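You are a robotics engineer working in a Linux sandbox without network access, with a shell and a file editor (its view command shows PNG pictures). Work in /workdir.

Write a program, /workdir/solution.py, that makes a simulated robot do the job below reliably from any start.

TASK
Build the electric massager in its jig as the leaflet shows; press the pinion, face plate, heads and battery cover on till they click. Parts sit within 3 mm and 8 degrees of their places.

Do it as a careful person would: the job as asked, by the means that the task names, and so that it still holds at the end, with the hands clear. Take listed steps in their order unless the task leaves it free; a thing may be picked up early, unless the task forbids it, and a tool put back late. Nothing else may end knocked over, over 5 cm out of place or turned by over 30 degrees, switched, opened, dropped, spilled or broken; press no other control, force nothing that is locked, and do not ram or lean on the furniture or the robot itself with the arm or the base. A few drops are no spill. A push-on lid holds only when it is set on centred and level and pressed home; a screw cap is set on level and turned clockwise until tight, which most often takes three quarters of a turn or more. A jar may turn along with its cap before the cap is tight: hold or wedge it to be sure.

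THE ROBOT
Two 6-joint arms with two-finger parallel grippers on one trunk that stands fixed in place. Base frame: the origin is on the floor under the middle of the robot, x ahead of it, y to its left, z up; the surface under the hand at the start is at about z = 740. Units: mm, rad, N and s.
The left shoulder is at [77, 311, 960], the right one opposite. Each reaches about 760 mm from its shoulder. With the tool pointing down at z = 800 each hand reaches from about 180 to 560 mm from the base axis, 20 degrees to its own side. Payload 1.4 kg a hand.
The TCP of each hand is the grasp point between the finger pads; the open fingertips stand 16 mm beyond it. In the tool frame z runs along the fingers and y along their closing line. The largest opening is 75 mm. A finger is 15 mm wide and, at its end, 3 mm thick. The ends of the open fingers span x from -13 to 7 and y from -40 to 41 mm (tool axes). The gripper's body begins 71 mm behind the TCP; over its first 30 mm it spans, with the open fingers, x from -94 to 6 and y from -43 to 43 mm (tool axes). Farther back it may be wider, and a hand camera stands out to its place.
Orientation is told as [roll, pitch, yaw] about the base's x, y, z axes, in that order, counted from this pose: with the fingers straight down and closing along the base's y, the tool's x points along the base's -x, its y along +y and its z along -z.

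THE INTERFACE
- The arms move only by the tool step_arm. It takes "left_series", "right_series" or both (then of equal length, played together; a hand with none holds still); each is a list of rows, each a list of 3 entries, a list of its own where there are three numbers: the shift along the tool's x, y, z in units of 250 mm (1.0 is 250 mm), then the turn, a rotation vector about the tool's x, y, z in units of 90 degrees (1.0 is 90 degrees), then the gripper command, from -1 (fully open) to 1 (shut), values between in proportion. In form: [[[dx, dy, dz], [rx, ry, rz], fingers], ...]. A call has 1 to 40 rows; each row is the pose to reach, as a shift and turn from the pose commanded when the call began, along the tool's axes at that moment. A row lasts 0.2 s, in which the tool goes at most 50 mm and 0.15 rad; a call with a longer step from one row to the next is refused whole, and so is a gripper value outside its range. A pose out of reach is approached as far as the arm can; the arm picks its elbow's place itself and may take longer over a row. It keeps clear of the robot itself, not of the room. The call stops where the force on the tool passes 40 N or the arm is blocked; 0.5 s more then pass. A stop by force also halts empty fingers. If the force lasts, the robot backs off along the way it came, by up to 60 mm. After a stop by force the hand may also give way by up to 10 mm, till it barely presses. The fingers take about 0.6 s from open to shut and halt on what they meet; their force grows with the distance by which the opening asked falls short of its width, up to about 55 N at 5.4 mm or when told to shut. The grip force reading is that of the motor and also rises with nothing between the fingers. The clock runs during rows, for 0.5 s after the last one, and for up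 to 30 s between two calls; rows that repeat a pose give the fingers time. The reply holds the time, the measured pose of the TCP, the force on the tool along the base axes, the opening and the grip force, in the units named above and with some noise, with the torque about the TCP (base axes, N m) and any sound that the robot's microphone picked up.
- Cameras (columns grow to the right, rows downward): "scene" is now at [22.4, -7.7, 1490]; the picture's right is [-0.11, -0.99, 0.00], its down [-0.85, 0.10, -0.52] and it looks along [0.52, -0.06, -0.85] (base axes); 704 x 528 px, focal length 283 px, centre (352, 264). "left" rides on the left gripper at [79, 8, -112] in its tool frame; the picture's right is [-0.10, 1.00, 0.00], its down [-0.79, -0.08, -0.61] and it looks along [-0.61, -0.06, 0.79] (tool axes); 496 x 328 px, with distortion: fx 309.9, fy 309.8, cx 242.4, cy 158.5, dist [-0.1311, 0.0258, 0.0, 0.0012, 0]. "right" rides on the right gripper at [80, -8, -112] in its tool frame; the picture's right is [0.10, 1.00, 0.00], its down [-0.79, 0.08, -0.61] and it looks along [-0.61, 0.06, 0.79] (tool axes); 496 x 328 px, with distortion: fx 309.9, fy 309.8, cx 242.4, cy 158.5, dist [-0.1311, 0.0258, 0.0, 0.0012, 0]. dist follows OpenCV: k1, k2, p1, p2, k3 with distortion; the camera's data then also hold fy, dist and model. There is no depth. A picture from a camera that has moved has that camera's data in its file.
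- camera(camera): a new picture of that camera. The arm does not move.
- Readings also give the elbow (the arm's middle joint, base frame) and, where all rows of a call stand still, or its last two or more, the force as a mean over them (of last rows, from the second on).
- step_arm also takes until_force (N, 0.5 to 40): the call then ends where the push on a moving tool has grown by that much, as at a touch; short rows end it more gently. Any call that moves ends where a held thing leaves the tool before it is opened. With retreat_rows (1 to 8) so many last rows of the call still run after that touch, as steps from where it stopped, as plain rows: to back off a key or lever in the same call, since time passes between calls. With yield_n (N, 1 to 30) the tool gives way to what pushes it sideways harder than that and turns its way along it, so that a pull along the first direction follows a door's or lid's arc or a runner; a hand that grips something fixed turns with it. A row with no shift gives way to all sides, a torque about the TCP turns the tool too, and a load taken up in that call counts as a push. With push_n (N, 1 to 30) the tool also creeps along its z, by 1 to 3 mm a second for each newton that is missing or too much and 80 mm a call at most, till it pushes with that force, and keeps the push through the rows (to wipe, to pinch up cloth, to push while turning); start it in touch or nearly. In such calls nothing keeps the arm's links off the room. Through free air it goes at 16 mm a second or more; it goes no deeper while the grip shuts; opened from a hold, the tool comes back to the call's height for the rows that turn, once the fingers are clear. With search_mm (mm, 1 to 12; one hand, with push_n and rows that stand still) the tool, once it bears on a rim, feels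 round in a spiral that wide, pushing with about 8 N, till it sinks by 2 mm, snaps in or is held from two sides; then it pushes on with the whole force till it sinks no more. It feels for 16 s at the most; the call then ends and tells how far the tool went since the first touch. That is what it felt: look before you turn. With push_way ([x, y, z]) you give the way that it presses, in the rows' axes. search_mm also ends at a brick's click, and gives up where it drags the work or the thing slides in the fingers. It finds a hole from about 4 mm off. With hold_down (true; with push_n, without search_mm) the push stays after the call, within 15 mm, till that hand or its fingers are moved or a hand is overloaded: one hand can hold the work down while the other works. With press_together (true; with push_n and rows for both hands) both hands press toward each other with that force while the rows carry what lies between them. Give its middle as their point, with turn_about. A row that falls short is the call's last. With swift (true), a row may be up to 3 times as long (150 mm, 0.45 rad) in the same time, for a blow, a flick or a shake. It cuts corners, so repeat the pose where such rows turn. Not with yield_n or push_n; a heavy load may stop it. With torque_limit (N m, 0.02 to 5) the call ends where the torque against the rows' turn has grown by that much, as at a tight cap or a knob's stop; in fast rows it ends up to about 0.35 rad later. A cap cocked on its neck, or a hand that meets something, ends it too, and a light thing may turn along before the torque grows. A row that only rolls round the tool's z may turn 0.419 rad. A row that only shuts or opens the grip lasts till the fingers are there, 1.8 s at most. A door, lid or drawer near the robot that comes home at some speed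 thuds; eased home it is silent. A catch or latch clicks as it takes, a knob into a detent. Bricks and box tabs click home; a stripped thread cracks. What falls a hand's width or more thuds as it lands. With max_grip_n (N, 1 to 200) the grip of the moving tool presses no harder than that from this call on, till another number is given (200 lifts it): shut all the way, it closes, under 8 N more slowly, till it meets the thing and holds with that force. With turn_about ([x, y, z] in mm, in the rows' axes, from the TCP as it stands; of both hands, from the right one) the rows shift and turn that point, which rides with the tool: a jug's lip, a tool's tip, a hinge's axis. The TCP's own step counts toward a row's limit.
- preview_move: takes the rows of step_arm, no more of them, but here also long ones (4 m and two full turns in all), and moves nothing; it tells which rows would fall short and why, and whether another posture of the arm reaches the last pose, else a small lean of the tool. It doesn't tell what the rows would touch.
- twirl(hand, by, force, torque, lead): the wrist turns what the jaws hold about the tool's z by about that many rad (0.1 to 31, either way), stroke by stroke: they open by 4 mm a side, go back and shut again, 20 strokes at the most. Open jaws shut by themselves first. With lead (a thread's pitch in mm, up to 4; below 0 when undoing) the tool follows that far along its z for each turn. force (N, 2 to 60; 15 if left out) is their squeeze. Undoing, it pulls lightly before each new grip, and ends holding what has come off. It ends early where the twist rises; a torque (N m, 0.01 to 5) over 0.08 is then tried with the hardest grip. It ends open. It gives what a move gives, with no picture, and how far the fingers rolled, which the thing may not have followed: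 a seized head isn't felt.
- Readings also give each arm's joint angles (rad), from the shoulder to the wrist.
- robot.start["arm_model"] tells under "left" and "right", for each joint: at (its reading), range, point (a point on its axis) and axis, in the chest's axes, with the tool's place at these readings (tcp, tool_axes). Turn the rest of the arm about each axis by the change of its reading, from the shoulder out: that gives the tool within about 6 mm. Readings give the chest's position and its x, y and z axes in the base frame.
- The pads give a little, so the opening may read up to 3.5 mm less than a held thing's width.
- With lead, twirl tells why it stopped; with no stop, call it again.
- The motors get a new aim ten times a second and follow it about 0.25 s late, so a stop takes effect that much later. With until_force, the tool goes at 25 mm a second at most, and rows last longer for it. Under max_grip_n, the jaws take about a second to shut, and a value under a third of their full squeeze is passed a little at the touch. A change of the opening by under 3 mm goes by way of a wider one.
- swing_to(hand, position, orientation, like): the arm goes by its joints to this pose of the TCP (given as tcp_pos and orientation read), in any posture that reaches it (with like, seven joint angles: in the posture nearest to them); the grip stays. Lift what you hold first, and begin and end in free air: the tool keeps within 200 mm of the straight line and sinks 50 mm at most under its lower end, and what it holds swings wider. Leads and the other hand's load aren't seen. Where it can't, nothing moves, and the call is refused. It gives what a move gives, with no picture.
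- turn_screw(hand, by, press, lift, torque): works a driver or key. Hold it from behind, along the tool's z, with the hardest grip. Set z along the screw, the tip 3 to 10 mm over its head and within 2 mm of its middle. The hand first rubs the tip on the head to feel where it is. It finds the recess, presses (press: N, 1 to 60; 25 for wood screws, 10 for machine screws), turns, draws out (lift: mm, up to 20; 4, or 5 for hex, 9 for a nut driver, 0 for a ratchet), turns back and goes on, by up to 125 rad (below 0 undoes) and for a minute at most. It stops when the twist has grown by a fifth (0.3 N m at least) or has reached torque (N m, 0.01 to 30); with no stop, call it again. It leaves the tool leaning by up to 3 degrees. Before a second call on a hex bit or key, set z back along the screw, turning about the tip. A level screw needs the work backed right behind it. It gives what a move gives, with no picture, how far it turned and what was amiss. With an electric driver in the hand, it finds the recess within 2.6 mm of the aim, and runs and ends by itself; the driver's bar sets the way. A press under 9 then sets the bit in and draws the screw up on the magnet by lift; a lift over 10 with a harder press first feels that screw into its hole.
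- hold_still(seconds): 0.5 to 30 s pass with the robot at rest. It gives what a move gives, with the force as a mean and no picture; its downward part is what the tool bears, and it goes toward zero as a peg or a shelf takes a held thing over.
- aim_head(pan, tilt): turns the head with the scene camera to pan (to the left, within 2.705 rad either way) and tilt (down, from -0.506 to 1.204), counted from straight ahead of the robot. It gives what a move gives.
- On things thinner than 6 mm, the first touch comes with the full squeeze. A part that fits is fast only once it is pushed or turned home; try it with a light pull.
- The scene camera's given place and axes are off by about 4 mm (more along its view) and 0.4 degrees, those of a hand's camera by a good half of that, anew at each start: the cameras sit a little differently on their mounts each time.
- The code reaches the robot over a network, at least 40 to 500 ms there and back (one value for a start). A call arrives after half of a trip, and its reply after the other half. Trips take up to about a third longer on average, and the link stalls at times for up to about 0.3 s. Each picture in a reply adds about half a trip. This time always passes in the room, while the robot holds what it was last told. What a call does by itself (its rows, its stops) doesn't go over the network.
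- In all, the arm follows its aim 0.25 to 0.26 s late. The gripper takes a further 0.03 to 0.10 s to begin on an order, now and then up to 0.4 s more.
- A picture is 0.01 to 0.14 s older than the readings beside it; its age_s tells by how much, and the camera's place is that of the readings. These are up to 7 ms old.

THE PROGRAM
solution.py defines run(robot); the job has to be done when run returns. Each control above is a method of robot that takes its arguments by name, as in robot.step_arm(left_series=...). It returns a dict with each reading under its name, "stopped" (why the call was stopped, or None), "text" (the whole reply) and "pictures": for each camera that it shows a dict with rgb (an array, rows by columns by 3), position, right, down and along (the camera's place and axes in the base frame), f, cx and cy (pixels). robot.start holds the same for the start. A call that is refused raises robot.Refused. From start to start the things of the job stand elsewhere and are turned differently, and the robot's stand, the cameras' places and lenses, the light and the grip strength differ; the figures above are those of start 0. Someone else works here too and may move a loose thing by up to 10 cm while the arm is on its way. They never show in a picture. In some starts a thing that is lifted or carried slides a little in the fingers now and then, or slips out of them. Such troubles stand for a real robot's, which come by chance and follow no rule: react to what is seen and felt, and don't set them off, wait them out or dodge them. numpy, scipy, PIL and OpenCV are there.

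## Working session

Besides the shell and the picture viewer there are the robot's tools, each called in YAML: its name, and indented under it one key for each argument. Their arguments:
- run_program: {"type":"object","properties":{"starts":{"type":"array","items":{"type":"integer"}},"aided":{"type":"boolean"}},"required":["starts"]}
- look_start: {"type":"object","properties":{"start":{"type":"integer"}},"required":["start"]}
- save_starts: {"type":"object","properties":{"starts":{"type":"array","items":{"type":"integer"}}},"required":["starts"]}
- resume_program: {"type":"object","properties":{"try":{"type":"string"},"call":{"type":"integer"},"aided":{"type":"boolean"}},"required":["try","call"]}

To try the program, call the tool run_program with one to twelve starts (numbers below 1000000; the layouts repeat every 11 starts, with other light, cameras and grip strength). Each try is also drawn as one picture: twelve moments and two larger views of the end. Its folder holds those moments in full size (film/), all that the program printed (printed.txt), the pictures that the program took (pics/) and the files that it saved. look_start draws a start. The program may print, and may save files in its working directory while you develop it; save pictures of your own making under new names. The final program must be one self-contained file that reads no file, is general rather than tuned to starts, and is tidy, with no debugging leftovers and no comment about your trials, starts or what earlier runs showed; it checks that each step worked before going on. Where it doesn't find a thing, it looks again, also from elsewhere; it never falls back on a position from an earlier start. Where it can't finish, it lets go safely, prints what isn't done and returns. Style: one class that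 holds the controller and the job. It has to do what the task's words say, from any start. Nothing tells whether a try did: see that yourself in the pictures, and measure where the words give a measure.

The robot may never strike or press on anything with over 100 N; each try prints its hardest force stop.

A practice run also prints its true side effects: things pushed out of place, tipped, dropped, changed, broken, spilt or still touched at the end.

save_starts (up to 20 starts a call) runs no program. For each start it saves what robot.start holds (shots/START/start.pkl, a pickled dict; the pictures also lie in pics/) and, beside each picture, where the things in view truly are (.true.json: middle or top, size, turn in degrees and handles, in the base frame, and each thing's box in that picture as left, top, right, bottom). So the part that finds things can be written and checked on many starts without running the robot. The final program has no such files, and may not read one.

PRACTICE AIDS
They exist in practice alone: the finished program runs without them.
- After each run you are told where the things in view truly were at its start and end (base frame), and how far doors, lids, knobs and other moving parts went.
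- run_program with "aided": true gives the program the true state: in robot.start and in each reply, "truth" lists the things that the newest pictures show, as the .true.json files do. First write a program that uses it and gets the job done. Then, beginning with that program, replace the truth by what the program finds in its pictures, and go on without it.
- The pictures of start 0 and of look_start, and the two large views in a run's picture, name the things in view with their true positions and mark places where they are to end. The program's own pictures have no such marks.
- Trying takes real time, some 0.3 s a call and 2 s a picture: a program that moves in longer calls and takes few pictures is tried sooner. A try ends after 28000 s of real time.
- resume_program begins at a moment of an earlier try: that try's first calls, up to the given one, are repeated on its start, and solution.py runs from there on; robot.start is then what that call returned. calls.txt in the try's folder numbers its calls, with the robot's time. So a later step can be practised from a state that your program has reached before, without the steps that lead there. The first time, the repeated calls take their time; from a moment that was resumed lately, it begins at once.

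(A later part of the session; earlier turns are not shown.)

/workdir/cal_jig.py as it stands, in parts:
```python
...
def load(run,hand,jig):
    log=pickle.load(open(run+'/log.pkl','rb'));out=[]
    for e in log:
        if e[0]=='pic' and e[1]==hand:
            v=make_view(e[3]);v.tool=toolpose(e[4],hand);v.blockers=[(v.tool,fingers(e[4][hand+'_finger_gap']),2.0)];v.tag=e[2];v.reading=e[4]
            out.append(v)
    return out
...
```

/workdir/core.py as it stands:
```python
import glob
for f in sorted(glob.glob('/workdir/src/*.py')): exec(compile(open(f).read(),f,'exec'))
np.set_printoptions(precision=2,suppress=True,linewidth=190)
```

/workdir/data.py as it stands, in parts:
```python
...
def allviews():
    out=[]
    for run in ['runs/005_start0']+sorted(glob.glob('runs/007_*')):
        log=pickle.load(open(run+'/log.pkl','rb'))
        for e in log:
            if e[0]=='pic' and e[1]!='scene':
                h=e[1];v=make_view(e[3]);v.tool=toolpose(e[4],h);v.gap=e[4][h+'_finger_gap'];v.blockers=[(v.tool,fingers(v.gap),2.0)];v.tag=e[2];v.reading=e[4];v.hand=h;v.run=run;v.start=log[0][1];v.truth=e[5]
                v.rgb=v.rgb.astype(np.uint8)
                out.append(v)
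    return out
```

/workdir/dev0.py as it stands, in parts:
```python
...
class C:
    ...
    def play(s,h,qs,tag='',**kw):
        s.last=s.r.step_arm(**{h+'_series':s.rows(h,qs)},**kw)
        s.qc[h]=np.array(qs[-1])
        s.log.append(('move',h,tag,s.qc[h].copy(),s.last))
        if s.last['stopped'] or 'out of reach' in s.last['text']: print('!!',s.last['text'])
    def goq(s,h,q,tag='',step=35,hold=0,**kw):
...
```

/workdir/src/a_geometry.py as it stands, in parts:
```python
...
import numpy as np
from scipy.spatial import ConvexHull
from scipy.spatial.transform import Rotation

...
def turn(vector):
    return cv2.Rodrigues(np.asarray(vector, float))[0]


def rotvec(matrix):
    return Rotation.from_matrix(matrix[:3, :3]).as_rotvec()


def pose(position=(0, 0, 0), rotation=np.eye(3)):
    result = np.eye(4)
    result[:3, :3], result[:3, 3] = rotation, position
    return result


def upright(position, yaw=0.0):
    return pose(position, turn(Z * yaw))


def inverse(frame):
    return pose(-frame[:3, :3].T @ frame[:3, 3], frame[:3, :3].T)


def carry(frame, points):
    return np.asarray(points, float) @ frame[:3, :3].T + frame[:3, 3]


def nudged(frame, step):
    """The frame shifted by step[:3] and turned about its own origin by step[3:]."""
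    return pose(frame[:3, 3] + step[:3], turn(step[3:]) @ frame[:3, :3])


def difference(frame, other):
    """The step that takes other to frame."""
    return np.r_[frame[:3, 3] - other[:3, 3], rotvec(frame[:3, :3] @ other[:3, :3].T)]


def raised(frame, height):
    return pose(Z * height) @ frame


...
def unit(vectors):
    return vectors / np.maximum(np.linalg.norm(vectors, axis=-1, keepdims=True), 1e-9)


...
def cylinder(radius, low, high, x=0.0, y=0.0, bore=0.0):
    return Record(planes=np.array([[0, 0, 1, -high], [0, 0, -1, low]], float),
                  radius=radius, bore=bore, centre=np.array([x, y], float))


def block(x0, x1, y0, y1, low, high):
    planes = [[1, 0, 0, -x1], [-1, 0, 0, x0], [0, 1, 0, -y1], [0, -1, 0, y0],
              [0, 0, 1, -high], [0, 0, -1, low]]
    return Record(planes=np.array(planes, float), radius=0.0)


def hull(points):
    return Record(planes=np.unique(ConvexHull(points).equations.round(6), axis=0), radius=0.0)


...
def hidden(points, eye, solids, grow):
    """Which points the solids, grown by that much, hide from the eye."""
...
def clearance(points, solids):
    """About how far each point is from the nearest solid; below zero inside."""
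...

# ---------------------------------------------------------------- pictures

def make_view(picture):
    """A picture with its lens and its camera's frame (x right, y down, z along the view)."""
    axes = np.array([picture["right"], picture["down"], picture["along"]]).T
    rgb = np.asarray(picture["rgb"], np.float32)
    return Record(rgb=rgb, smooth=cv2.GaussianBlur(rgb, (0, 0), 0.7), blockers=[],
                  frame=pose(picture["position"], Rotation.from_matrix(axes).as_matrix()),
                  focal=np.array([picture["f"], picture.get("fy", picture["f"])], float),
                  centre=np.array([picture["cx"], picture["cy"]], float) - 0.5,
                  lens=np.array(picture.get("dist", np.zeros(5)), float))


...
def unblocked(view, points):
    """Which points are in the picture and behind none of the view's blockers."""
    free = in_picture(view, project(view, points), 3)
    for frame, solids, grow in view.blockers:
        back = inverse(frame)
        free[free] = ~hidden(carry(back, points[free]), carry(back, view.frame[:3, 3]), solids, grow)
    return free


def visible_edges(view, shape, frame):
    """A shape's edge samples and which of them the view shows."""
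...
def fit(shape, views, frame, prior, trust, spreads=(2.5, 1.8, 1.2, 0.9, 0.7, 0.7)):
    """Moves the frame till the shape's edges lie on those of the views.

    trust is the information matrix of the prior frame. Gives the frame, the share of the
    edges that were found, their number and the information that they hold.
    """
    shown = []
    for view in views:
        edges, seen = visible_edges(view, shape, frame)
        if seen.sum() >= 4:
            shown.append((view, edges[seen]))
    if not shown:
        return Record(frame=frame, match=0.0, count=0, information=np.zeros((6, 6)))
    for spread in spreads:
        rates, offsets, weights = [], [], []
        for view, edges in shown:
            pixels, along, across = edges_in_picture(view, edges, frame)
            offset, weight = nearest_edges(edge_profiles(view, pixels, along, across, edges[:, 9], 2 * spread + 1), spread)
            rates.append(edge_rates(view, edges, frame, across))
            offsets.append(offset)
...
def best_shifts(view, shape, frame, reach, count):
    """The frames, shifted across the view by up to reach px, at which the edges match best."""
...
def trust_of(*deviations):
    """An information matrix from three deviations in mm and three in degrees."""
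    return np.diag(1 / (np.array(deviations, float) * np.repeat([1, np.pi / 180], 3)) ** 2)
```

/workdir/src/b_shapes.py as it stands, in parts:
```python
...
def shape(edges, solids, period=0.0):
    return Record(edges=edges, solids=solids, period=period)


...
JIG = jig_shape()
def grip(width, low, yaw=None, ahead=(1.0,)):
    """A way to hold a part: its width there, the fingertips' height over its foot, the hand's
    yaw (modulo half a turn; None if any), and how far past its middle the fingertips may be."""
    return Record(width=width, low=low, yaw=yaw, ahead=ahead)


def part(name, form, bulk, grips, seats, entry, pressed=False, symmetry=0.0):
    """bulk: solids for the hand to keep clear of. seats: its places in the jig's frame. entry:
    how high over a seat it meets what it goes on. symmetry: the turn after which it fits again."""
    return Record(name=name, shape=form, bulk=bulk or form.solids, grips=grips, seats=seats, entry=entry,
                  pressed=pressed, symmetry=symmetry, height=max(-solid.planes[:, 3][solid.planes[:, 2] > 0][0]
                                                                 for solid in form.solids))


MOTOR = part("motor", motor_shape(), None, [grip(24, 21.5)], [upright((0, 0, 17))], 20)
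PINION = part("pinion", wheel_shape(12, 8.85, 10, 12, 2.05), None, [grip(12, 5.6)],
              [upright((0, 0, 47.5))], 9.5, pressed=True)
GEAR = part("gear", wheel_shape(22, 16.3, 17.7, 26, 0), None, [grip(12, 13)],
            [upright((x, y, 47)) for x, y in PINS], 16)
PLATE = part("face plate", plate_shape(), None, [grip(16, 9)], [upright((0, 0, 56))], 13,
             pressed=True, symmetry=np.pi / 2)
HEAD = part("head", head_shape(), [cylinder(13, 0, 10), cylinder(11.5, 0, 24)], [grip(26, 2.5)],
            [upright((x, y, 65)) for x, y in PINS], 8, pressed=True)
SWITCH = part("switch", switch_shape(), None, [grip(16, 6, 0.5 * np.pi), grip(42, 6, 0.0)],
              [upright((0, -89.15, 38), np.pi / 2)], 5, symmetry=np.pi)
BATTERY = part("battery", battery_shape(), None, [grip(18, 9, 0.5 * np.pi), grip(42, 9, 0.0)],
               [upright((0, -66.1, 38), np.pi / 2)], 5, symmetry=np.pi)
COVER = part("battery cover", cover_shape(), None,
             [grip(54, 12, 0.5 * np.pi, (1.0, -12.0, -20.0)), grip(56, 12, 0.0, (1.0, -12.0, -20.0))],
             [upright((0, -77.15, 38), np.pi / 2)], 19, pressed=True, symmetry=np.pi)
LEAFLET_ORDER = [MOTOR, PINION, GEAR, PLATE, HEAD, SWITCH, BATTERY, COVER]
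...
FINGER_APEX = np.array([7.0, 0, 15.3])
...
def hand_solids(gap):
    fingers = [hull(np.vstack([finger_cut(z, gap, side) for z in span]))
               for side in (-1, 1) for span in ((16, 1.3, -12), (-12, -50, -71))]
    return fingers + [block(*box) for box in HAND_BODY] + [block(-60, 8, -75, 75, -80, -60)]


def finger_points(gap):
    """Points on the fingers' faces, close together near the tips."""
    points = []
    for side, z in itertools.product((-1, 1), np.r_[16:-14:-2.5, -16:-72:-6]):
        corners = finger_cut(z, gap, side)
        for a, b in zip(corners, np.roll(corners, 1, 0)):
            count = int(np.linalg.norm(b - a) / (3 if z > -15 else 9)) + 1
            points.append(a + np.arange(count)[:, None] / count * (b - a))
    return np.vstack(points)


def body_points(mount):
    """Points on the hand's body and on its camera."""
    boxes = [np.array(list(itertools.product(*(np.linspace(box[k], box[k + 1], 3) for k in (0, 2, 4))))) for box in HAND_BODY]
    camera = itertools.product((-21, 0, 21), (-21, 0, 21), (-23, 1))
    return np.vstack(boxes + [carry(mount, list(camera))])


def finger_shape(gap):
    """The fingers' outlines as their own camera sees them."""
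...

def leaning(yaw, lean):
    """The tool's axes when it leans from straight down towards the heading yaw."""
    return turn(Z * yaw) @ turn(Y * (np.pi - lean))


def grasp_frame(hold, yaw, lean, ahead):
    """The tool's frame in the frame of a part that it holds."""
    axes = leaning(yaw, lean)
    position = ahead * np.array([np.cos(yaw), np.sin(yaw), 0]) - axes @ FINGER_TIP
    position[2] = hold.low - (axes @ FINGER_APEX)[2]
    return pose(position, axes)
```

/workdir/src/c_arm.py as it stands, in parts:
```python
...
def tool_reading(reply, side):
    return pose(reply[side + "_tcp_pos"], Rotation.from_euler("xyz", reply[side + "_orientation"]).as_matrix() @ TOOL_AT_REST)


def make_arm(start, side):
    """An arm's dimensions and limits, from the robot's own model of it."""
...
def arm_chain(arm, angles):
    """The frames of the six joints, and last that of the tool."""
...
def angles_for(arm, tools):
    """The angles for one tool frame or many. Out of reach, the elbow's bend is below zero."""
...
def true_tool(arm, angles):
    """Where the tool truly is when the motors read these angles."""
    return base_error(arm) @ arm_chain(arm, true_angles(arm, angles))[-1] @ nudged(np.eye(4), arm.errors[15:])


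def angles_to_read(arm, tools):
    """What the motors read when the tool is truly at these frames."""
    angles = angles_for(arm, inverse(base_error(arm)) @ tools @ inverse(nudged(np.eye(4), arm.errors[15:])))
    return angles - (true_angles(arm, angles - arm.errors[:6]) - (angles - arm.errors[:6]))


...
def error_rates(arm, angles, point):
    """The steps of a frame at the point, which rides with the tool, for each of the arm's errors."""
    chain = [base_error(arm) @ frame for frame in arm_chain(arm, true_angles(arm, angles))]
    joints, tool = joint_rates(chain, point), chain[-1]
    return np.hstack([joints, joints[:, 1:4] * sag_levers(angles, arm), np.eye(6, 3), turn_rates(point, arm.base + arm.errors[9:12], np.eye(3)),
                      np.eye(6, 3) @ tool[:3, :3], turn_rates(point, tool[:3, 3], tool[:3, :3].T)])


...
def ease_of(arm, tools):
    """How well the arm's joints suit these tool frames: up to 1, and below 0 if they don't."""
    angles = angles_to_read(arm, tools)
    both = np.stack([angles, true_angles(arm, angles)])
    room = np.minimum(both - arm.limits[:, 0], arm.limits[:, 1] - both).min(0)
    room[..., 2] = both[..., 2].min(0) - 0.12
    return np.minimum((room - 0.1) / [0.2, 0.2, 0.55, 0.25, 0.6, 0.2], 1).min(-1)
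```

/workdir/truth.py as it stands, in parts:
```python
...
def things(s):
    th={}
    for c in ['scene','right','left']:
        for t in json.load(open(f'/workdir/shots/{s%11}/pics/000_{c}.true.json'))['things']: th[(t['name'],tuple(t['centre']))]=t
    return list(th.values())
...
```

View /workdir/v/m.png

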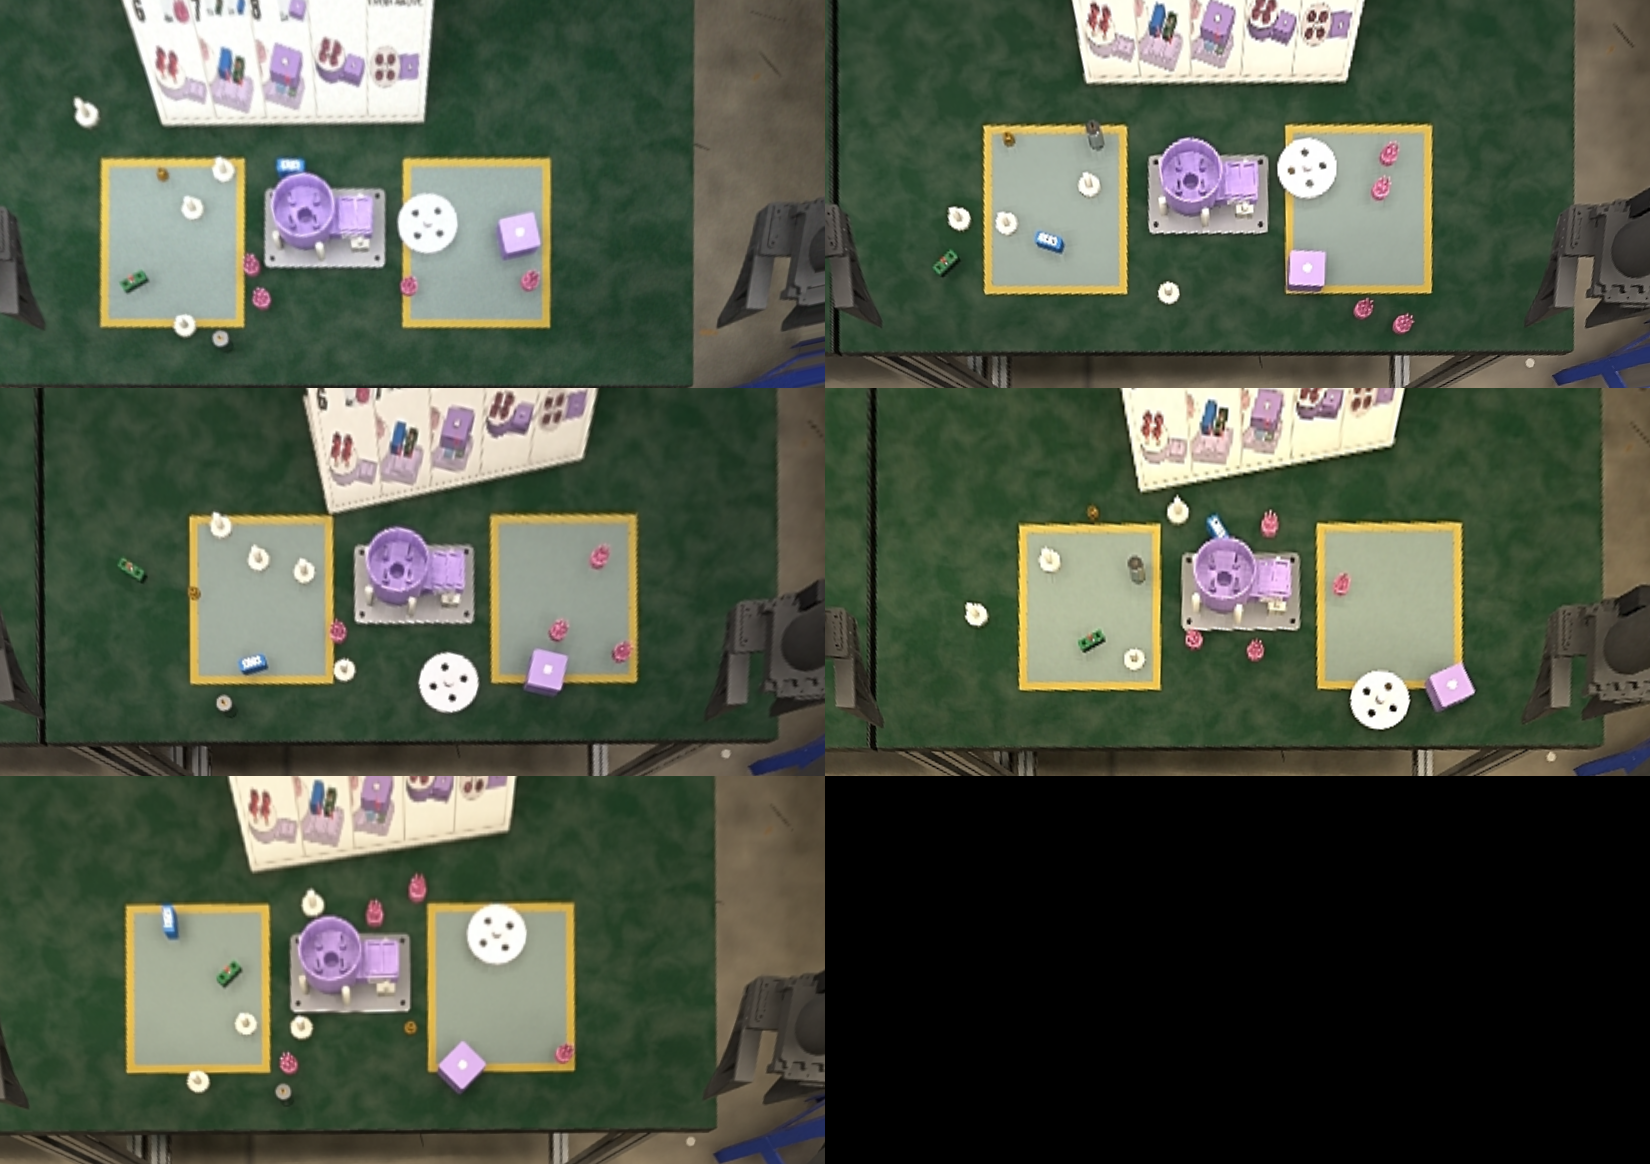

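```bash
cd /workdir && cat > src/e_job.py <<'E'


# ---------------------------------------------------------------- the job

TABLE = 740.0
TRAVEL_HEIGHT = 120.0
HOVER_HEIGHT = 48.0
FULL_GAP = 75.0
PICK_PLAY = 12.0
RELEASE_PLAY = 4.0
LEANS = np.radians([10, 15, 20, 25, 30, 35, 40, 44, 47, 50])
YAWS = np.radians(np.arange(0, 360, 10))
FRICTION = np.array([4, 13, 13, 9, 6, 7]) / 1000


class MassagerBuilder:
    """Finds the jig and the parts, and builds the massager with both arms."""

    def __init__(self, robot):
        self.robot = robot
        self.reply = robot.start
        self.arms = [self.wake(side) for side in ("left", "right")]
        self.jig = None
        self.leaflet = []
        self.things = []
        self.sightings = []
        self.known_room = {}

    def wake(self, side):
        arm = make_arm(self.reply, side)
        tool = tool_reading(self.reply, side)
        arm.errors = np.zeros(21)
        arm.angles = angles_for(arm, tool)
        arm.aim = arm.angles.copy()
        arm.lead = {1: FRICTION.copy(), -1: -FRICTION}
        arm.gap = arm.asked_gap = FULL_GAP
        arm.given_mount = arm.mount = inverse(tool) @ make_view(self.reply["pictures"][side]).frame
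        arm.held = None
        return arm

    def other(self, arm):
        return self.arms[arm is self.arms[0]]

    # ------------------------------------------------------------ moving

    def tool(self, arm):
        return true_tool(arm, arm.angles)

    def play(self, arm, course, **options):
        """Takes the arm through the angles, a row each, aiming past them by what friction holds back."""
        ways, lead, last = np.zeros(6), arm.aim - arm.angles, arm.angles.copy()
        aims = []
        for angles in course:
            moved = np.abs(angles - last) > 0.0007
            ways, last = np.where(moved, np.sign(angles - last), ways), np.where(moved, angles, last)
            wanted = np.where(ways > 0, arm.lead[1], np.where(ways < 0, arm.lead[-1], lead))
            lead = lead + np.clip(wanted - lead, -0.014, 0.014)
            aims.append(angles + lead)
        back = inverse(arm_chain(arm, arm.aim)[-1])
        steps = [back @ arm_chain(arm, aim)[-1] for aim in aims]
        fingers = float(np.clip(1 - 2 * arm.asked_gap / FULL_GAP, -1, 1))
        rows = [[(step[:3, 3] / 250).tolist(), (rotvec(step) / (np.pi / 2)).tolist(), fingers] for step in steps]
        before = arm.angles
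        self.note_reply(self.robot.step_arm(**{arm.side + "_series": rows}, **options))
        complete = not self.reply["stopped"] and "out of reach" not in self.reply["text"]
        if not complete or "push_n" in options:
            arm.aim = arm.angles.copy()
        else:
            arm.aim = aims[-1]
            for way in (1, -1):
                slid = (ways == way) & (way * (arm.angles - before) > 0.004) & (np.abs(arm.aim - arm.angles) < 0.05)
                arm.lead[way] += 0.4 * slid * (arm.aim - arm.angles - arm.lead[way])
        return complete

    def note_reply(self, reply):
        self.reply = reply
        for arm in self.arms:
            arm.angles = angles_for(arm, tool_reading(reply, arm.side))
            arm.gap = reply[arm.side + "_finger_gap"]

    def follow(self, arm, route, pace=30.0, **options):
        """Eases the arm along a route of angles, at up to pace mm a row."""
        route = np.vstack([arm.angles, route])
        fine = np.vstack([np.linspace(a, b, 6)[1:] for a, b in zip(route, route[1:])])
        fine = np.vstack([arm.angles, fine])
        tools = [arm_chain(arm, angles)[-1] for angles in fine]
        steps = np.array([difference(b, a) for a, b in zip(tools, tools[1:])])
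        way = np.r_[0, np.cumsum(np.maximum(np.linalg.norm(steps[:, :3], axis=1), 330 * np.linalg.norm(steps[:, 3:], axis=1)))]
        speeds = np.ones(int(way[-1] / pace) + 4)
        speeds[[0, 1, -2, -1]] = 0.35, 0.7, 0.6, 0.25
        marks = np.cumsum(speeds) / speeds.sum() * way[-1]
        course = np.array([np.interp(marks, way, column) for column in fine.T]).T
        return all(self.play(arm, course[first:first + 40], **options) for first in range(0, len(course), 40))

    def straight(self, arm, start, goal):
        step = difference(goal, start)
        count = int(np.linalg.norm(step[:3]) / 15) + 1
        return angles_to_read(arm, np.array([nudged(start, step * (k + 1) / count) for k in range(count)]))

    def glide(self, arm, goal, pace=12.0, **options):
        return self.follow(arm, self.straight(arm, self.tool(arm), goal), pace, **options)

    def aloft(self, arm, tool):
        """The tool frame raised to the height for travel, and drawn in as far as the arm needs."""
        lowest = carry(tool, FINGER_APEX)[2] if arm.held is None else (tool @ arm.held.in_tool)[2, 3]
        lifted = raised(tool, max(0.0, TABLE + TRAVEL_HEIGHT - lowest))
        inward = unit((arm.base - tool[:3, 3]) * [1, 1, 0])
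        options = np.array([pose(inward * way) @ lifted for way in range(0, 80, 5)])
        return options[np.argmax(np.minimum(ease_of(arm, options), 0.25))]

    def travel(self, arm, goal):
        """Goes up, over and down to the goal."""
        here = self.tool(arm)
        over = self.aloft(arm, goal)
        route = np.vstack([self.straight(arm, here, self.aloft(arm, here)), angles_to_read(arm, over),
                           self.straight(arm, over, goal)])
        return self.follow(arm, route)

    def set_gap(self, arm, gap):
        arm.asked_gap = gap
        self.play(arm, [arm.angles] * 2)

    def park(self, arm):
        outward = np.sign(arm.base[1])
        arm.asked_gap = FULL_GAP
        self.travel(arm, pose(arm.base + [215, 150 * outward, -50], leaning(0.3 * outward, 0.2)))

    # ------------------------------------------------------------ seeing

    def bodies(self, but=None, bulk=False):
        """The frames and solids of all that stands on the table."""
        standing = [(thing.frame, thing.part.bulk if bulk else thing.part.shape.solids)
                    for thing in self.things if thing is not but and all(thing is not arm.held for arm in self.arms)]
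        return standing + ([] if self.jig is None else [(self.jig, JIG.solids)]) + self.leaflet

    def look(self, arm):
        """A picture of the arm's camera, placed by what is known of the arm's errors."""
        view = make_view(self.robot.camera(camera=arm.side)["pictures"][arm.side])
        view.arm, view.gap = arm, arm.gap
        view.angles = angles_for(arm, view.frame @ inverse(arm.given_mount))
        self.place_view(view, true_tool(arm, view.angles))
        return view

    def place_view(self, view, tool):
        arm, other = view.arm, self.other(view.arm)
        view.tool, view.frame = tool, tool @ arm.mount
        view.blockers = [(tool, hand_solids(view.gap + 2 * (arm.held is not None)), 1.2),
                         (self.tool(other), hand_solids(other.gap), 2.5)]

    def with_things(self, view, but=None):
        """The view with the things that may hide another, and the jig unless it is the one sought."""
        bodies = [(frame, solids, 0.3) for frame, solids in self.bodies(but) if solids is not JIG.solids or but is not JIG]
        bodies += [(self.tool(arm) @ arm.held.in_tool, arm.held.part.shape.solids, 2.0)
                   for arm in self.arms if arm.held not in (None, but)]
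        return Record(**{**vars(view), "blockers": view.blockers + bodies})

    def assembly(self):
        """The jig's shape, with the face plate's edges once it is on."""
        for thing in self.things:
            if thing.part is PLATE and thing.seat is not None:
                within = inverse(self.jig) @ thing.frame
                return shape(lambda eye: np.vstack([JIG.edges(eye), moved_edges(PLATE.shape.edges(carry(inverse(within), eye)), within)]),
                             JIG.solids + [cylinder(47, 59, within[2, 3] + 7.8), cylinder(7.9, 59, within[2, 3] + 18.7)]), thing
        return JIG, None

    def sight_jig(self, view, reach=14, slack=1.0):
        """Fits the jig in a view and moves the view to where that puts it. Gives the fit or None."""
        form, plate = self.assembly()
        seen = self.with_things(view, JIG)
        seen.blockers = [blocker for blocker in seen.blockers if plate is None or blocker[0] is not plate.frame]
        found = locate(form, seen, self.jig, reach, trust_of(*[4 * slack] * 3, *[0.7 * slack] * 3), slack=slack)
        if found.match < 0.4 or found.count < 100:
            return None
        found.in_tool = inverse(view.tool) @ found.frame
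        self.place_view(view, self.jig @ inverse(found.in_tool))
        return found

    # ------------------------------------------------------------ calibrating

    def viewpoints(self, arm, target, distances, leans, swings, rolls=(0.0,), row=-0.28):
        """Tool frames from which the camera has the target just below the fingertips."""
        heading = np.arctan2(*(target - arm.base)[1::-1])
        frames = []
        for distance, lean, swing, roll in itertools.product(distances, leans, swings, rolls):
            axes = turn(Z * (heading + swing)) @ turn(X * roll) @ leaning(0, lean)
            frames.append(pose(target - axes @ carry(arm.mount, unit(np.array([0, row, 1])) * distance), axes))
        return np.array(frames)

    def calibrate(self, arm):
        """Looks at the jig from several postures to learn the arm's errors and its camera's mount."""
        target = carry(self.jig, [0, -20, 40])
        options = self.viewpoints(arm, target, (250, 300, 350, 400), np.radians([5, 15, 25, 35]),
                                  (-0.7, -0.35, 0, 0.35, 0.7), (-0.3, 0, 0.3))
        options = options[(ease_of(arm, options) > 0.7) & (options[:, 2, 3] > TABLE + 135) & (options[:, 0, 3] < target[0])]
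        angles = angles_to_read(arm, options)
        choice = np.argmin(np.abs(angles[:, 4:]).sum(1) + np.abs(options[:, 2, 3] - TABLE - 185) / 50)
        views, tried = [], []
        while len(views) < 6 and len(tried) < 12:
            tried.append(choice)
            arm.asked_gap = (FULL_GAP, 25.0, 50.0)[len(views) % 3]
            self.travel(arm, options[choice])
            view = self.look(arm)
            found = self.sight_jig(view, *((50, 8.0) if len(views) < 2 else (25, 3.0)))
            if found:
                views.append(view)
                self.sightings.append(Record(arm=arm, angles=view.angles, in_camera=inverse(arm.mount) @ found.in_tool,
                                             information=found.information))
                self.solve_errors()
            spread = np.linalg.norm((angles[:, None] - angles[tried]) * [2, 1.5, 1, 1, 1.5, 1], axis=-1)
            choice = np.argmax(spread.min(1))
        if len(views) < 3:
            return False
        arm.mount = inverse(fit_fingers(views, arm.mount)) @ arm.mount
        self.solve_errors()
        return True

    def solve_errors(self):
        """Fits both arms' errors and the jig's place to all sightings of the jig."""
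        floor = np.linalg.inv(trust_of(0.7, 0.7, 0.7, 0.15, 0.15, 0.15))
        level = np.eye(6)[:, [0, 1, 5]]
        for _ in range(3):
            trust = block_diag(*map(error_trust, self.arms), level.T @ trust_of(5, 5, 5, 1, 1, 1) @ level)
            pull = trust @ np.r_[-self.arms[0].errors, -self.arms[1].errors, level.T @ difference(self.jig_from_scene, self.jig)]
            for sighting in self.sightings:
                arm = sighting.arm
                seen = true_tool(arm, sighting.angles) @ arm.mount @ sighting.in_camera
                rates = np.zeros((6, 45))
                first = 21 * self.arms.index(arm)
                rates[:, first:first + 21], rates[:, 42:] = error_rates(arm, sighting.angles, seen[:3, 3]), -level
                miss = difference(self.jig, seen)
                weight = np.linalg.inv(floor + np.linalg.inv(sighting.information + 1e-6 * np.eye(6)))
                if len(self.sightings) > 4 and sighting.in_camera is not self.sightings[-1].in_camera:
                    weight = weight / (1 + miss @ weight @ miss / 60)
                trust, pull = trust + rates.T @ weight @ rates, pull + rates.T @ weight @ miss
            step = np.linalg.solve(trust, pull)
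            self.arms[0].errors, self.arms[1].errors = self.arms[0].errors + step[:21], self.arms[1].errors + step[21:42]
            self.jig = nudged(self.jig, level @ step[42:])

    # ------------------------------------------------------------ planning

    def room(self, points, but=None):
        """How far the points are from the table and all that stands on it, up to 30 mm."""
        least = min(30.0, points[:, 2].min() - TABLE + 3)
        for frame, solids in self.bodies(but, bulk=True):
            local = carry(inverse(frame), points)
            local = local[clearance(local, [bounds_of(solids)]) < least]
            if len(local):
                least = min(least, clearance(local, solids).min())
        return least

    def hand_room(self, arm, tool, gap, but):
        """The room round the hand at this frame and on its way down to it."""
        key = (arm.side, gap, *tool[:3].round(2).ravel())
        if key not in self.known_room:
            fingers, body = carry(tool, finger_points(gap)), carry(tool, body_points(arm.mount))
            fingers = np.vstack([fingers, fingers[::3] + 8 * Z, fingers[1::3] + 25 * Z])
            self.known_room[key] = min(self.room(fingers, but), self.room(body, but) / 2)
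        return self.known_room[key]

    def best_transfer(self, thing, source, goal, seated):
        """The best way to take a thing from one frame to another, or None."""
        part = thing.part
        grasps = [(hold, lean, ahead, grasp_frame(hold, yaw, lean, ahead)) for hold in part.grips
                  for yaw in (YAWS if hold.yaw is None else (hold.yaw, hold.yaw + np.pi)) for lean in LEANS for ahead in hold.ahead]
        frames = np.array([grasp[-1] for grasp in grasps])
        taste = np.array([-0.6 * abs(lean - 0.42) - 0.01 * abs(ahead) for _, lean, ahead, _ in grasps])
        if not part.symmetry:
            source, goal = upright(source[:3, 3]), upright(goal[:3, 3])
        goals = np.array([goal @ upright(0 * Z, yaw) for yaw in (np.arange(0, 6.2, part.symmetry) if part.symmetry else YAWS)])
        picks = np.array([ease_of(arm, source @ frames) for arm in self.arms])[:, None]
        places = np.array([ease_of(arm, goals[:, None] @ frames) for arm in self.arms])
        hopes = np.where((picks > 0) & (places > 0), np.sqrt(np.abs(picks)) + (1 + seated) * np.sqrt(np.abs(places)) + taste, -9)
        best = None
        for index in np.argsort(-hopes, axis=None)[:(hopes > -9).sum()]:
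            which, end, number = np.unravel_index(index, hopes.shape)
            if best and best.merit >= hopes[which, end, number] - 0.02:
                break
            arm, (hold, lean, _, grasp) = self.arms[which], grasps[number]
            at_goal = self.hand_room(arm, goals[end] @ grasp, hold.width + RELEASE_PLAY, thing)
            if at_goal < 0:
                continue
            at_source = self.hand_room(arm, source @ grasp, hold.width + PICK_PLAY, thing)
            merit = hopes[which, end, number] - 0.3 * (max(0, 4 - at_goal) + max(0, 4 - at_source))
            if at_source > 0.5 and (best is None or merit > best.merit):
                best = Record(arm=arm, hold=hold, lean=lean, grasp=grasp, source=source, goal=goals[end], merit=merit,
                              ease=(picks[which, 0, number], places[which, end, number]), room=(at_source, at_goal))
        return best
E
cat >> src/a_geometry.py <<'E'


def moved_edges(edges, frame):
    return np.hstack([carry(frame, edges[:, :3]), edges[:, 3:6] @ frame[:3, :3].T, edges[:, 6:9] @ frame[:3, :3].T, edges[:, 9:]])


def locate(shape, view, frame, reach, trust, yaws=(0.0,), slack=1.0):
    """The best fit of a shape within reach px of where the frame puts it, at any of these turns."""
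    starts = [start for yaw in yaws for start in best_shifts(view, shape, frame @ upright(0 * Z, yaw), reach, 3)]
    starts.sort(key=lambda start: -start[0])
    best = Record(frame=frame, match=0.0, count=0)
    for score, start in starts[:4]:
        if score > 0.85 * starts[0][0] or best.match < 0.4:
            if slack > 1:
                start = fit(shape, [view], start, start, trust, (5, 4, 3, 3, 2.5, 2)).frame
            best = max(best, fit(shape, [view], start, start, trust), key=lambda found: found.match)
    return best
E
python3 - <<'E'
s=open('/workdir/src/a_geometry.py').read()
s=s.replace("from scipy.spatial import ConvexHull\n","from scipy.linalg import block_diag\nfrom scipy.spatial import ConvexHull\n")
s=s.replace('''                  radius=radius, bore=bore, centre=np.array([x, y], float))''','''                  radius=radius, bore=bore, centre=np.array([x, y], float),
                  span=np.array([[x - radius, y - radius, low], [x + radius, y + radius, high]], float))''')
s=s.replace('''    return Record(planes=np.array(planes, float), radius=0.0)''','''    return Record(planes=np.array(planes, float), radius=0.0, span=np.array([[x0, y0, low], [x1, y1, high]], float))''')
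s=s.replace('''    return Record(planes=np.unique(ConvexHull(points).equations.round(6), axis=0), radius=0.0)
''','''    return Record(planes=np.unique(ConvexHull(points).equations.round(6), axis=0), radius=0.0,
                  span=np.array([np.min(points, 0), np.max(points, 0)]))


def bounds_of(solids):
    corners = np.vstack([solid.span for solid in solids])
    return block(*np.array([corners.min(0), corners.max(0)]).T.ravel())
''')
s=s.replace('''        back = inverse(frame)
        free[free] = ~hidden(carry(back, points[free]), carry(back, view.frame[:3, 3]), solids, grow)
''','''        back = inverse(frame)
        local, eye = carry(back, points), carry(back, view.frame[:3, 3])
        risk = free & hidden(local, eye, [bounds_of(solids)], grow)
        if risk.any():
            free[risk] = ~hidden(local[risk], eye, solids, grow)
''')
s=s.replace('''    for view in views:
        edges, seen = visible_edges(view, shape, frame)
        if seen.sum() >= 4:
            shown.append((view, edges[seen]))
    if not shown:''','''    for view in views:
        edges, seen = visible_edges(view, shape or view.shape, frame)
        if seen.sum() >= 4:
            shown.append((view, edges[seen]))
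    if not shown:''').replace('''    trust is the information matrix of the prior frame.''','''    With no shape, each view has its own. trust is the information matrix of the prior frame.''')
open('/workdir/src/a_geometry.py','w').write(s)
s=open('/workdir/src/b_shapes.py').read()
s=s.replace('''symmetry=symmetry, height=max(-solid.planes[:, 3][solid.planes[:, 2] > 0][0]
                                                                 for solid in form.solids))''','''symmetry=symmetry, height=bounds_of(form.solids).span[1, 2])''')
s=s.replace("def finger_points(gap):","@functools.cache\ndef finger_points(gap):").replace("grip(12, 5.6)","grip(12, 6.5)")
s=s.replace('''def leaning(yaw, lean):''','''def fit_fingers(views, mount):
    """Where a camera on this mount sees the fingers, against where they should be."""
    own = [Record(**{**vars(view), "frame": mount, "blockers": [], "shape": finger_shape(view.gap)}) for view in views]
    start = pose(np.median([best_shifts(view, view.shape, np.eye(4), 13, 1)[0][1][:3, 3] for view in own], 0))
    return fit(None, own, start, np.eye(4), trust_of(1, 1, 1, 0.05, 0.05, 0.05), (4, 3, 2, 2, 1.5, 1, 1, 0.8)).frame


def leaning(yaw, lean):''')
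open('/workdir/src/b_shapes.py','w').write(s)
s=open('/workdir/src/a_geometry.py').read()
open('/workdir/src/a_geometry.py','w').write("import functools\n"+s)
E
cat > tplan.py <<'E'
from core import *
import pickle,truth as T,time,sys
KIND={'nylon gear':GEAR,'switch module':SWITCH,'battery pack':BATTERY,'small motor':MOTOR,'brass pinion':PINION,'massage head':HEAD,'battery cover':COVER,'face plate':PLATE}
def setup(s):
    b=MassagerBuilder(Record(start=pickle.load(open(f'shots/{s}/start.pkl','rb'))))
    b.jig=pose([T.JIG[s][0],T.JIG[s][1]+28,740])
    b.things=[Record(part=KIND[t['name']],frame=upright([*t['centre'][:2],740],np.radians(t['yaw'])),seat=None) for t in T.things(s) if t['name'] in KIND]
    return b
def desc(p):
    if p is None: return 'NONE'
    g=p.goal@p.grasp
    return f"{p.arm.side[0]} w{p.hold.width} L{np.degrees(p.lean):.0f} yaw{np.degrees(np.arctan2(-g[0,1],g[1,1])):.0f} e{p.ease[0]:.2f}/{p.ease[1]:.2f} r{p.room[0]:.1f}/{p.room[1]:.1f} m{p.merit:.2f}"
if __name__=='__main__':
  for s in map(int,sys.argv[1:]):
    b=setup(s);t0=time.time();print('==',s,T.JIG[s])
    for part in LEAFLET_ORDER:
        L=[t for t in b.things if t.part is part]
        for t,seat in zip(L,part.seats):
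            b.known_room={};p=b.best_transfer(t,t.frame,b.jig@seat,True)
            alt=''
            if p is None or p.merit<1.5:
                alt=' | near: '+desc(max([b.best_transfer(t,upright([b.jig[0,3]-150,b.jig[1,3]+y,740],a),b.jig@seat,True) for y in(-200,200) for a in np.arange(0,3,.5)],key=lambda p:p.merit if p else -9))
            print(f'{part.name:14}',t.frame[:2,3].astype(int),desc(p),alt);t.frame=b.jig@seat;t.seat=seat
    print(round(time.time()-t0,1))
E
python3 tplan.py 0 2 4 6
```

```text
== 0 (540, -14)
motor          [628 167] l w24 L30 yaw-30 e1.00/1.00 r15.0/0.9 m1.99 
pinion         [632 309] l w12 L30 yaw-0 e1.00/1.00 r8.9/6.0 m2.93 
gear           [495 313] l w12 L25 yaw-40 e1.00/1.00 r15.0/6.0 m2.98 
gear           [556 179] l w12 L25 yaw10 e1.00/1.00 r15.0/6.0 m2.98 
gear           [383  51] r w12 L30 yaw30 e1.00/0.98 r15.0/6.0 m2.90 
gear           [503 389] l w12 L30 yaw-0 e1.00/1.00 r15.0/6.0 m2.93 
face plate     [ 581 -172] r w16 L30 yaw30 e1.00/1.00 r11.4/4.4 m2.93 
head           [ 330 -326] r w26 L25 yaw40 e1.00/1.00 r4.9/3.1 m2.70 
head           [ 354 -263] r w26 L35 yaw0 e1.00/1.00 r4.9/3.1 m2.61 
head           [ 602 -304] r w26 L35 yaw-10 e1.00/0.83 r4.9/3.0 m2.39 
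switch         [430 409] l w16 L47 yaw-0 e1.00/1.00 r8.5/0.6 m1.74 
battery        [462 242] l w18 L40 yaw-0 e1.00/1.00 r11.5/1.3 m2.02 
battery cover  [ 413 -169] r w56 L35 yaw90 e1.00/0.98 r14.4/6.5 m2.86 
3.6
== 2 (590, 86)
motor          [524 222] l w24 L30 yaw-40 e1.00/1.00 r15.0/0.9 m2.00 
pinion         [699 185] l w12 L47 yaw-40 e1.00/1.00 r6.7/6.0 m2.75 
gear           [736 376] l w12 L50 yaw-0 e0.66/1.00 r7.2/5.4 m2.53 
gear           [587 309] l w12 L25 yaw-0 e1.00/1.00 r15.0/6.0 m2.98 
gear           [385  62] l w12 L35 yaw-0 e1.00/1.00 r15.0/6.0 m2.88 
gear           [441 270] l w12 L30 yaw-0 e1.00/1.00 r15.0/6.0 m2.93 
face plate     [650 -95] r w16 L50 yaw20 e0.78/0.59 r7.9/2.6 m1.72 
head           [382 -15] l w26 L30 yaw-0 e1.00/1.00 r4.9/3.1 m2.66 
head           [ 546 -152] l w26 L50 yaw-10 e1.00/1.00 r4.8/3.3 m2.49 
head           [ 479 -120] l w26 L35 yaw-20 e1.00/1.00 r4.9/3.1 m2.61 
head           [464   4] l w26 L35 yaw10 e1.00/1.00 r4.9/3.0 m2.58 
battery        [509 -53] r w18 L50 yaw-0 e1.00/1.00 r7.9/3.7 m2.61 
battery cover  [ 496 -286] r w54 L47 yaw-0 e1.00/1.00 r13.2/1.7 m1.88 
3.8
== 4 (440, -314)
motor          [661  34] r w24 L50 yaw-50 e0.46/1.00 r13.8/1.1 m1.51 
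pinion         [ 354 -242] r w12 L25 yaw-80 e1.00/1.00 r8.3/6.0 m2.98 
gear           [ 526 -151] r w12 L25 yaw60 e1.00/1.00 r15.0/6.0 m2.98 
gear           [539  29] r w12 L30 yaw30 e1.00/1.00 r15.0/6.0 m2.93 
gear           [ 301 -253] r w12 L25 yaw50 e1.00/1.00 r15.0/6.0 m2.98 
gear           [451 124] r w12 L30 yaw-50 e1.00/1.00 r15.0/6.0 m2.93 
face plate     [ 520 -546] r w16 L25 yaw50 e1.00/1.00 r11.4/5.2 m2.98 
head           [ 440 -162] r w26 L25 yaw60 e1.00/1.00 r4.9/3.1 m2.70 
head           [ 383 -194] r w26 L25 yaw-70 e1.00/1.00 r4.9/3.1 m2.70 
head           [ 584 -346] r w26 L25 yaw-30 e1.00/1.00 r4.9/3.1 m2.70 
head           [ 360 -631] r w26 L25 yaw10 e1.00/1.00 r4.9/3.0 m2.68 
switch         [678 -50] r w42 L50 yaw-90 e0.95/0.95 r6.1/0.7 m1.63 
battery        [353 -26] r w42 L25 yaw-90 e1.00/1.00 r11.4/3.5 m2.82 
battery cover  [ 546 -659] r w56 L40 yaw-90 e1.00/1.00 r14.5/6.6 m2.82 
6.1
== 6 (540, -64)
motor          [570 105] l w24 L35 yaw-50 e1.00/1.00 r15.0/0.9 m1.95 
pinion         [672 178] l w12 L40 yaw-0 e1.00/1.00 r9.0/4.4 m2.82 
gear           [673  39] l w12 L50 yaw-30 e0.96/1.00 r10.1/5.8 m2.70 
gear           [593 249] l w12 L30 yaw-0 e1.00/1.00 r15.0/6.0 m2.93 
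gear           [505 370] l w12 L40 yaw-20 e1.00/1.00 r15.0/6.0 m2.82 
gear           [431 111] r w12 L30 yaw10 e1.00/1.00 r15.0/6.0 m2.93 
face plate     [ 362 -289] r w16 L25 yaw40 e1.00/1.00 r11.4/5.2 m2.98 
head           [461  13] r w26 L25 yaw60 e1.00/1.00 r4.9/3.1 m2.70 
head           [442 -87] l w26 L30 yaw-50 e1.00/1.00 r4.9/3.1 m2.66 
head           [ 647 -110] r w26 L40 yaw-20 e1.00/1.00 r4.1/2.9 m2.50 
head           [ 549 -227] r w26 L30 yaw10 e1.00/0.98 r4.9/3.1 m2.64 
switch         [460 180] r w42 L44 yaw90 e1.00/1.00 r8.5/0.6 m1.76 
battery        [635 -26] NONE  | near: r w42 L30 yaw90 e1.00/1.00 r11.4/3.5 m2.78
battery cover  [ 380 -398] r w56 L30 yaw90 e1.00/1.00 r14.4/6.5 m2.93 
6.3
```

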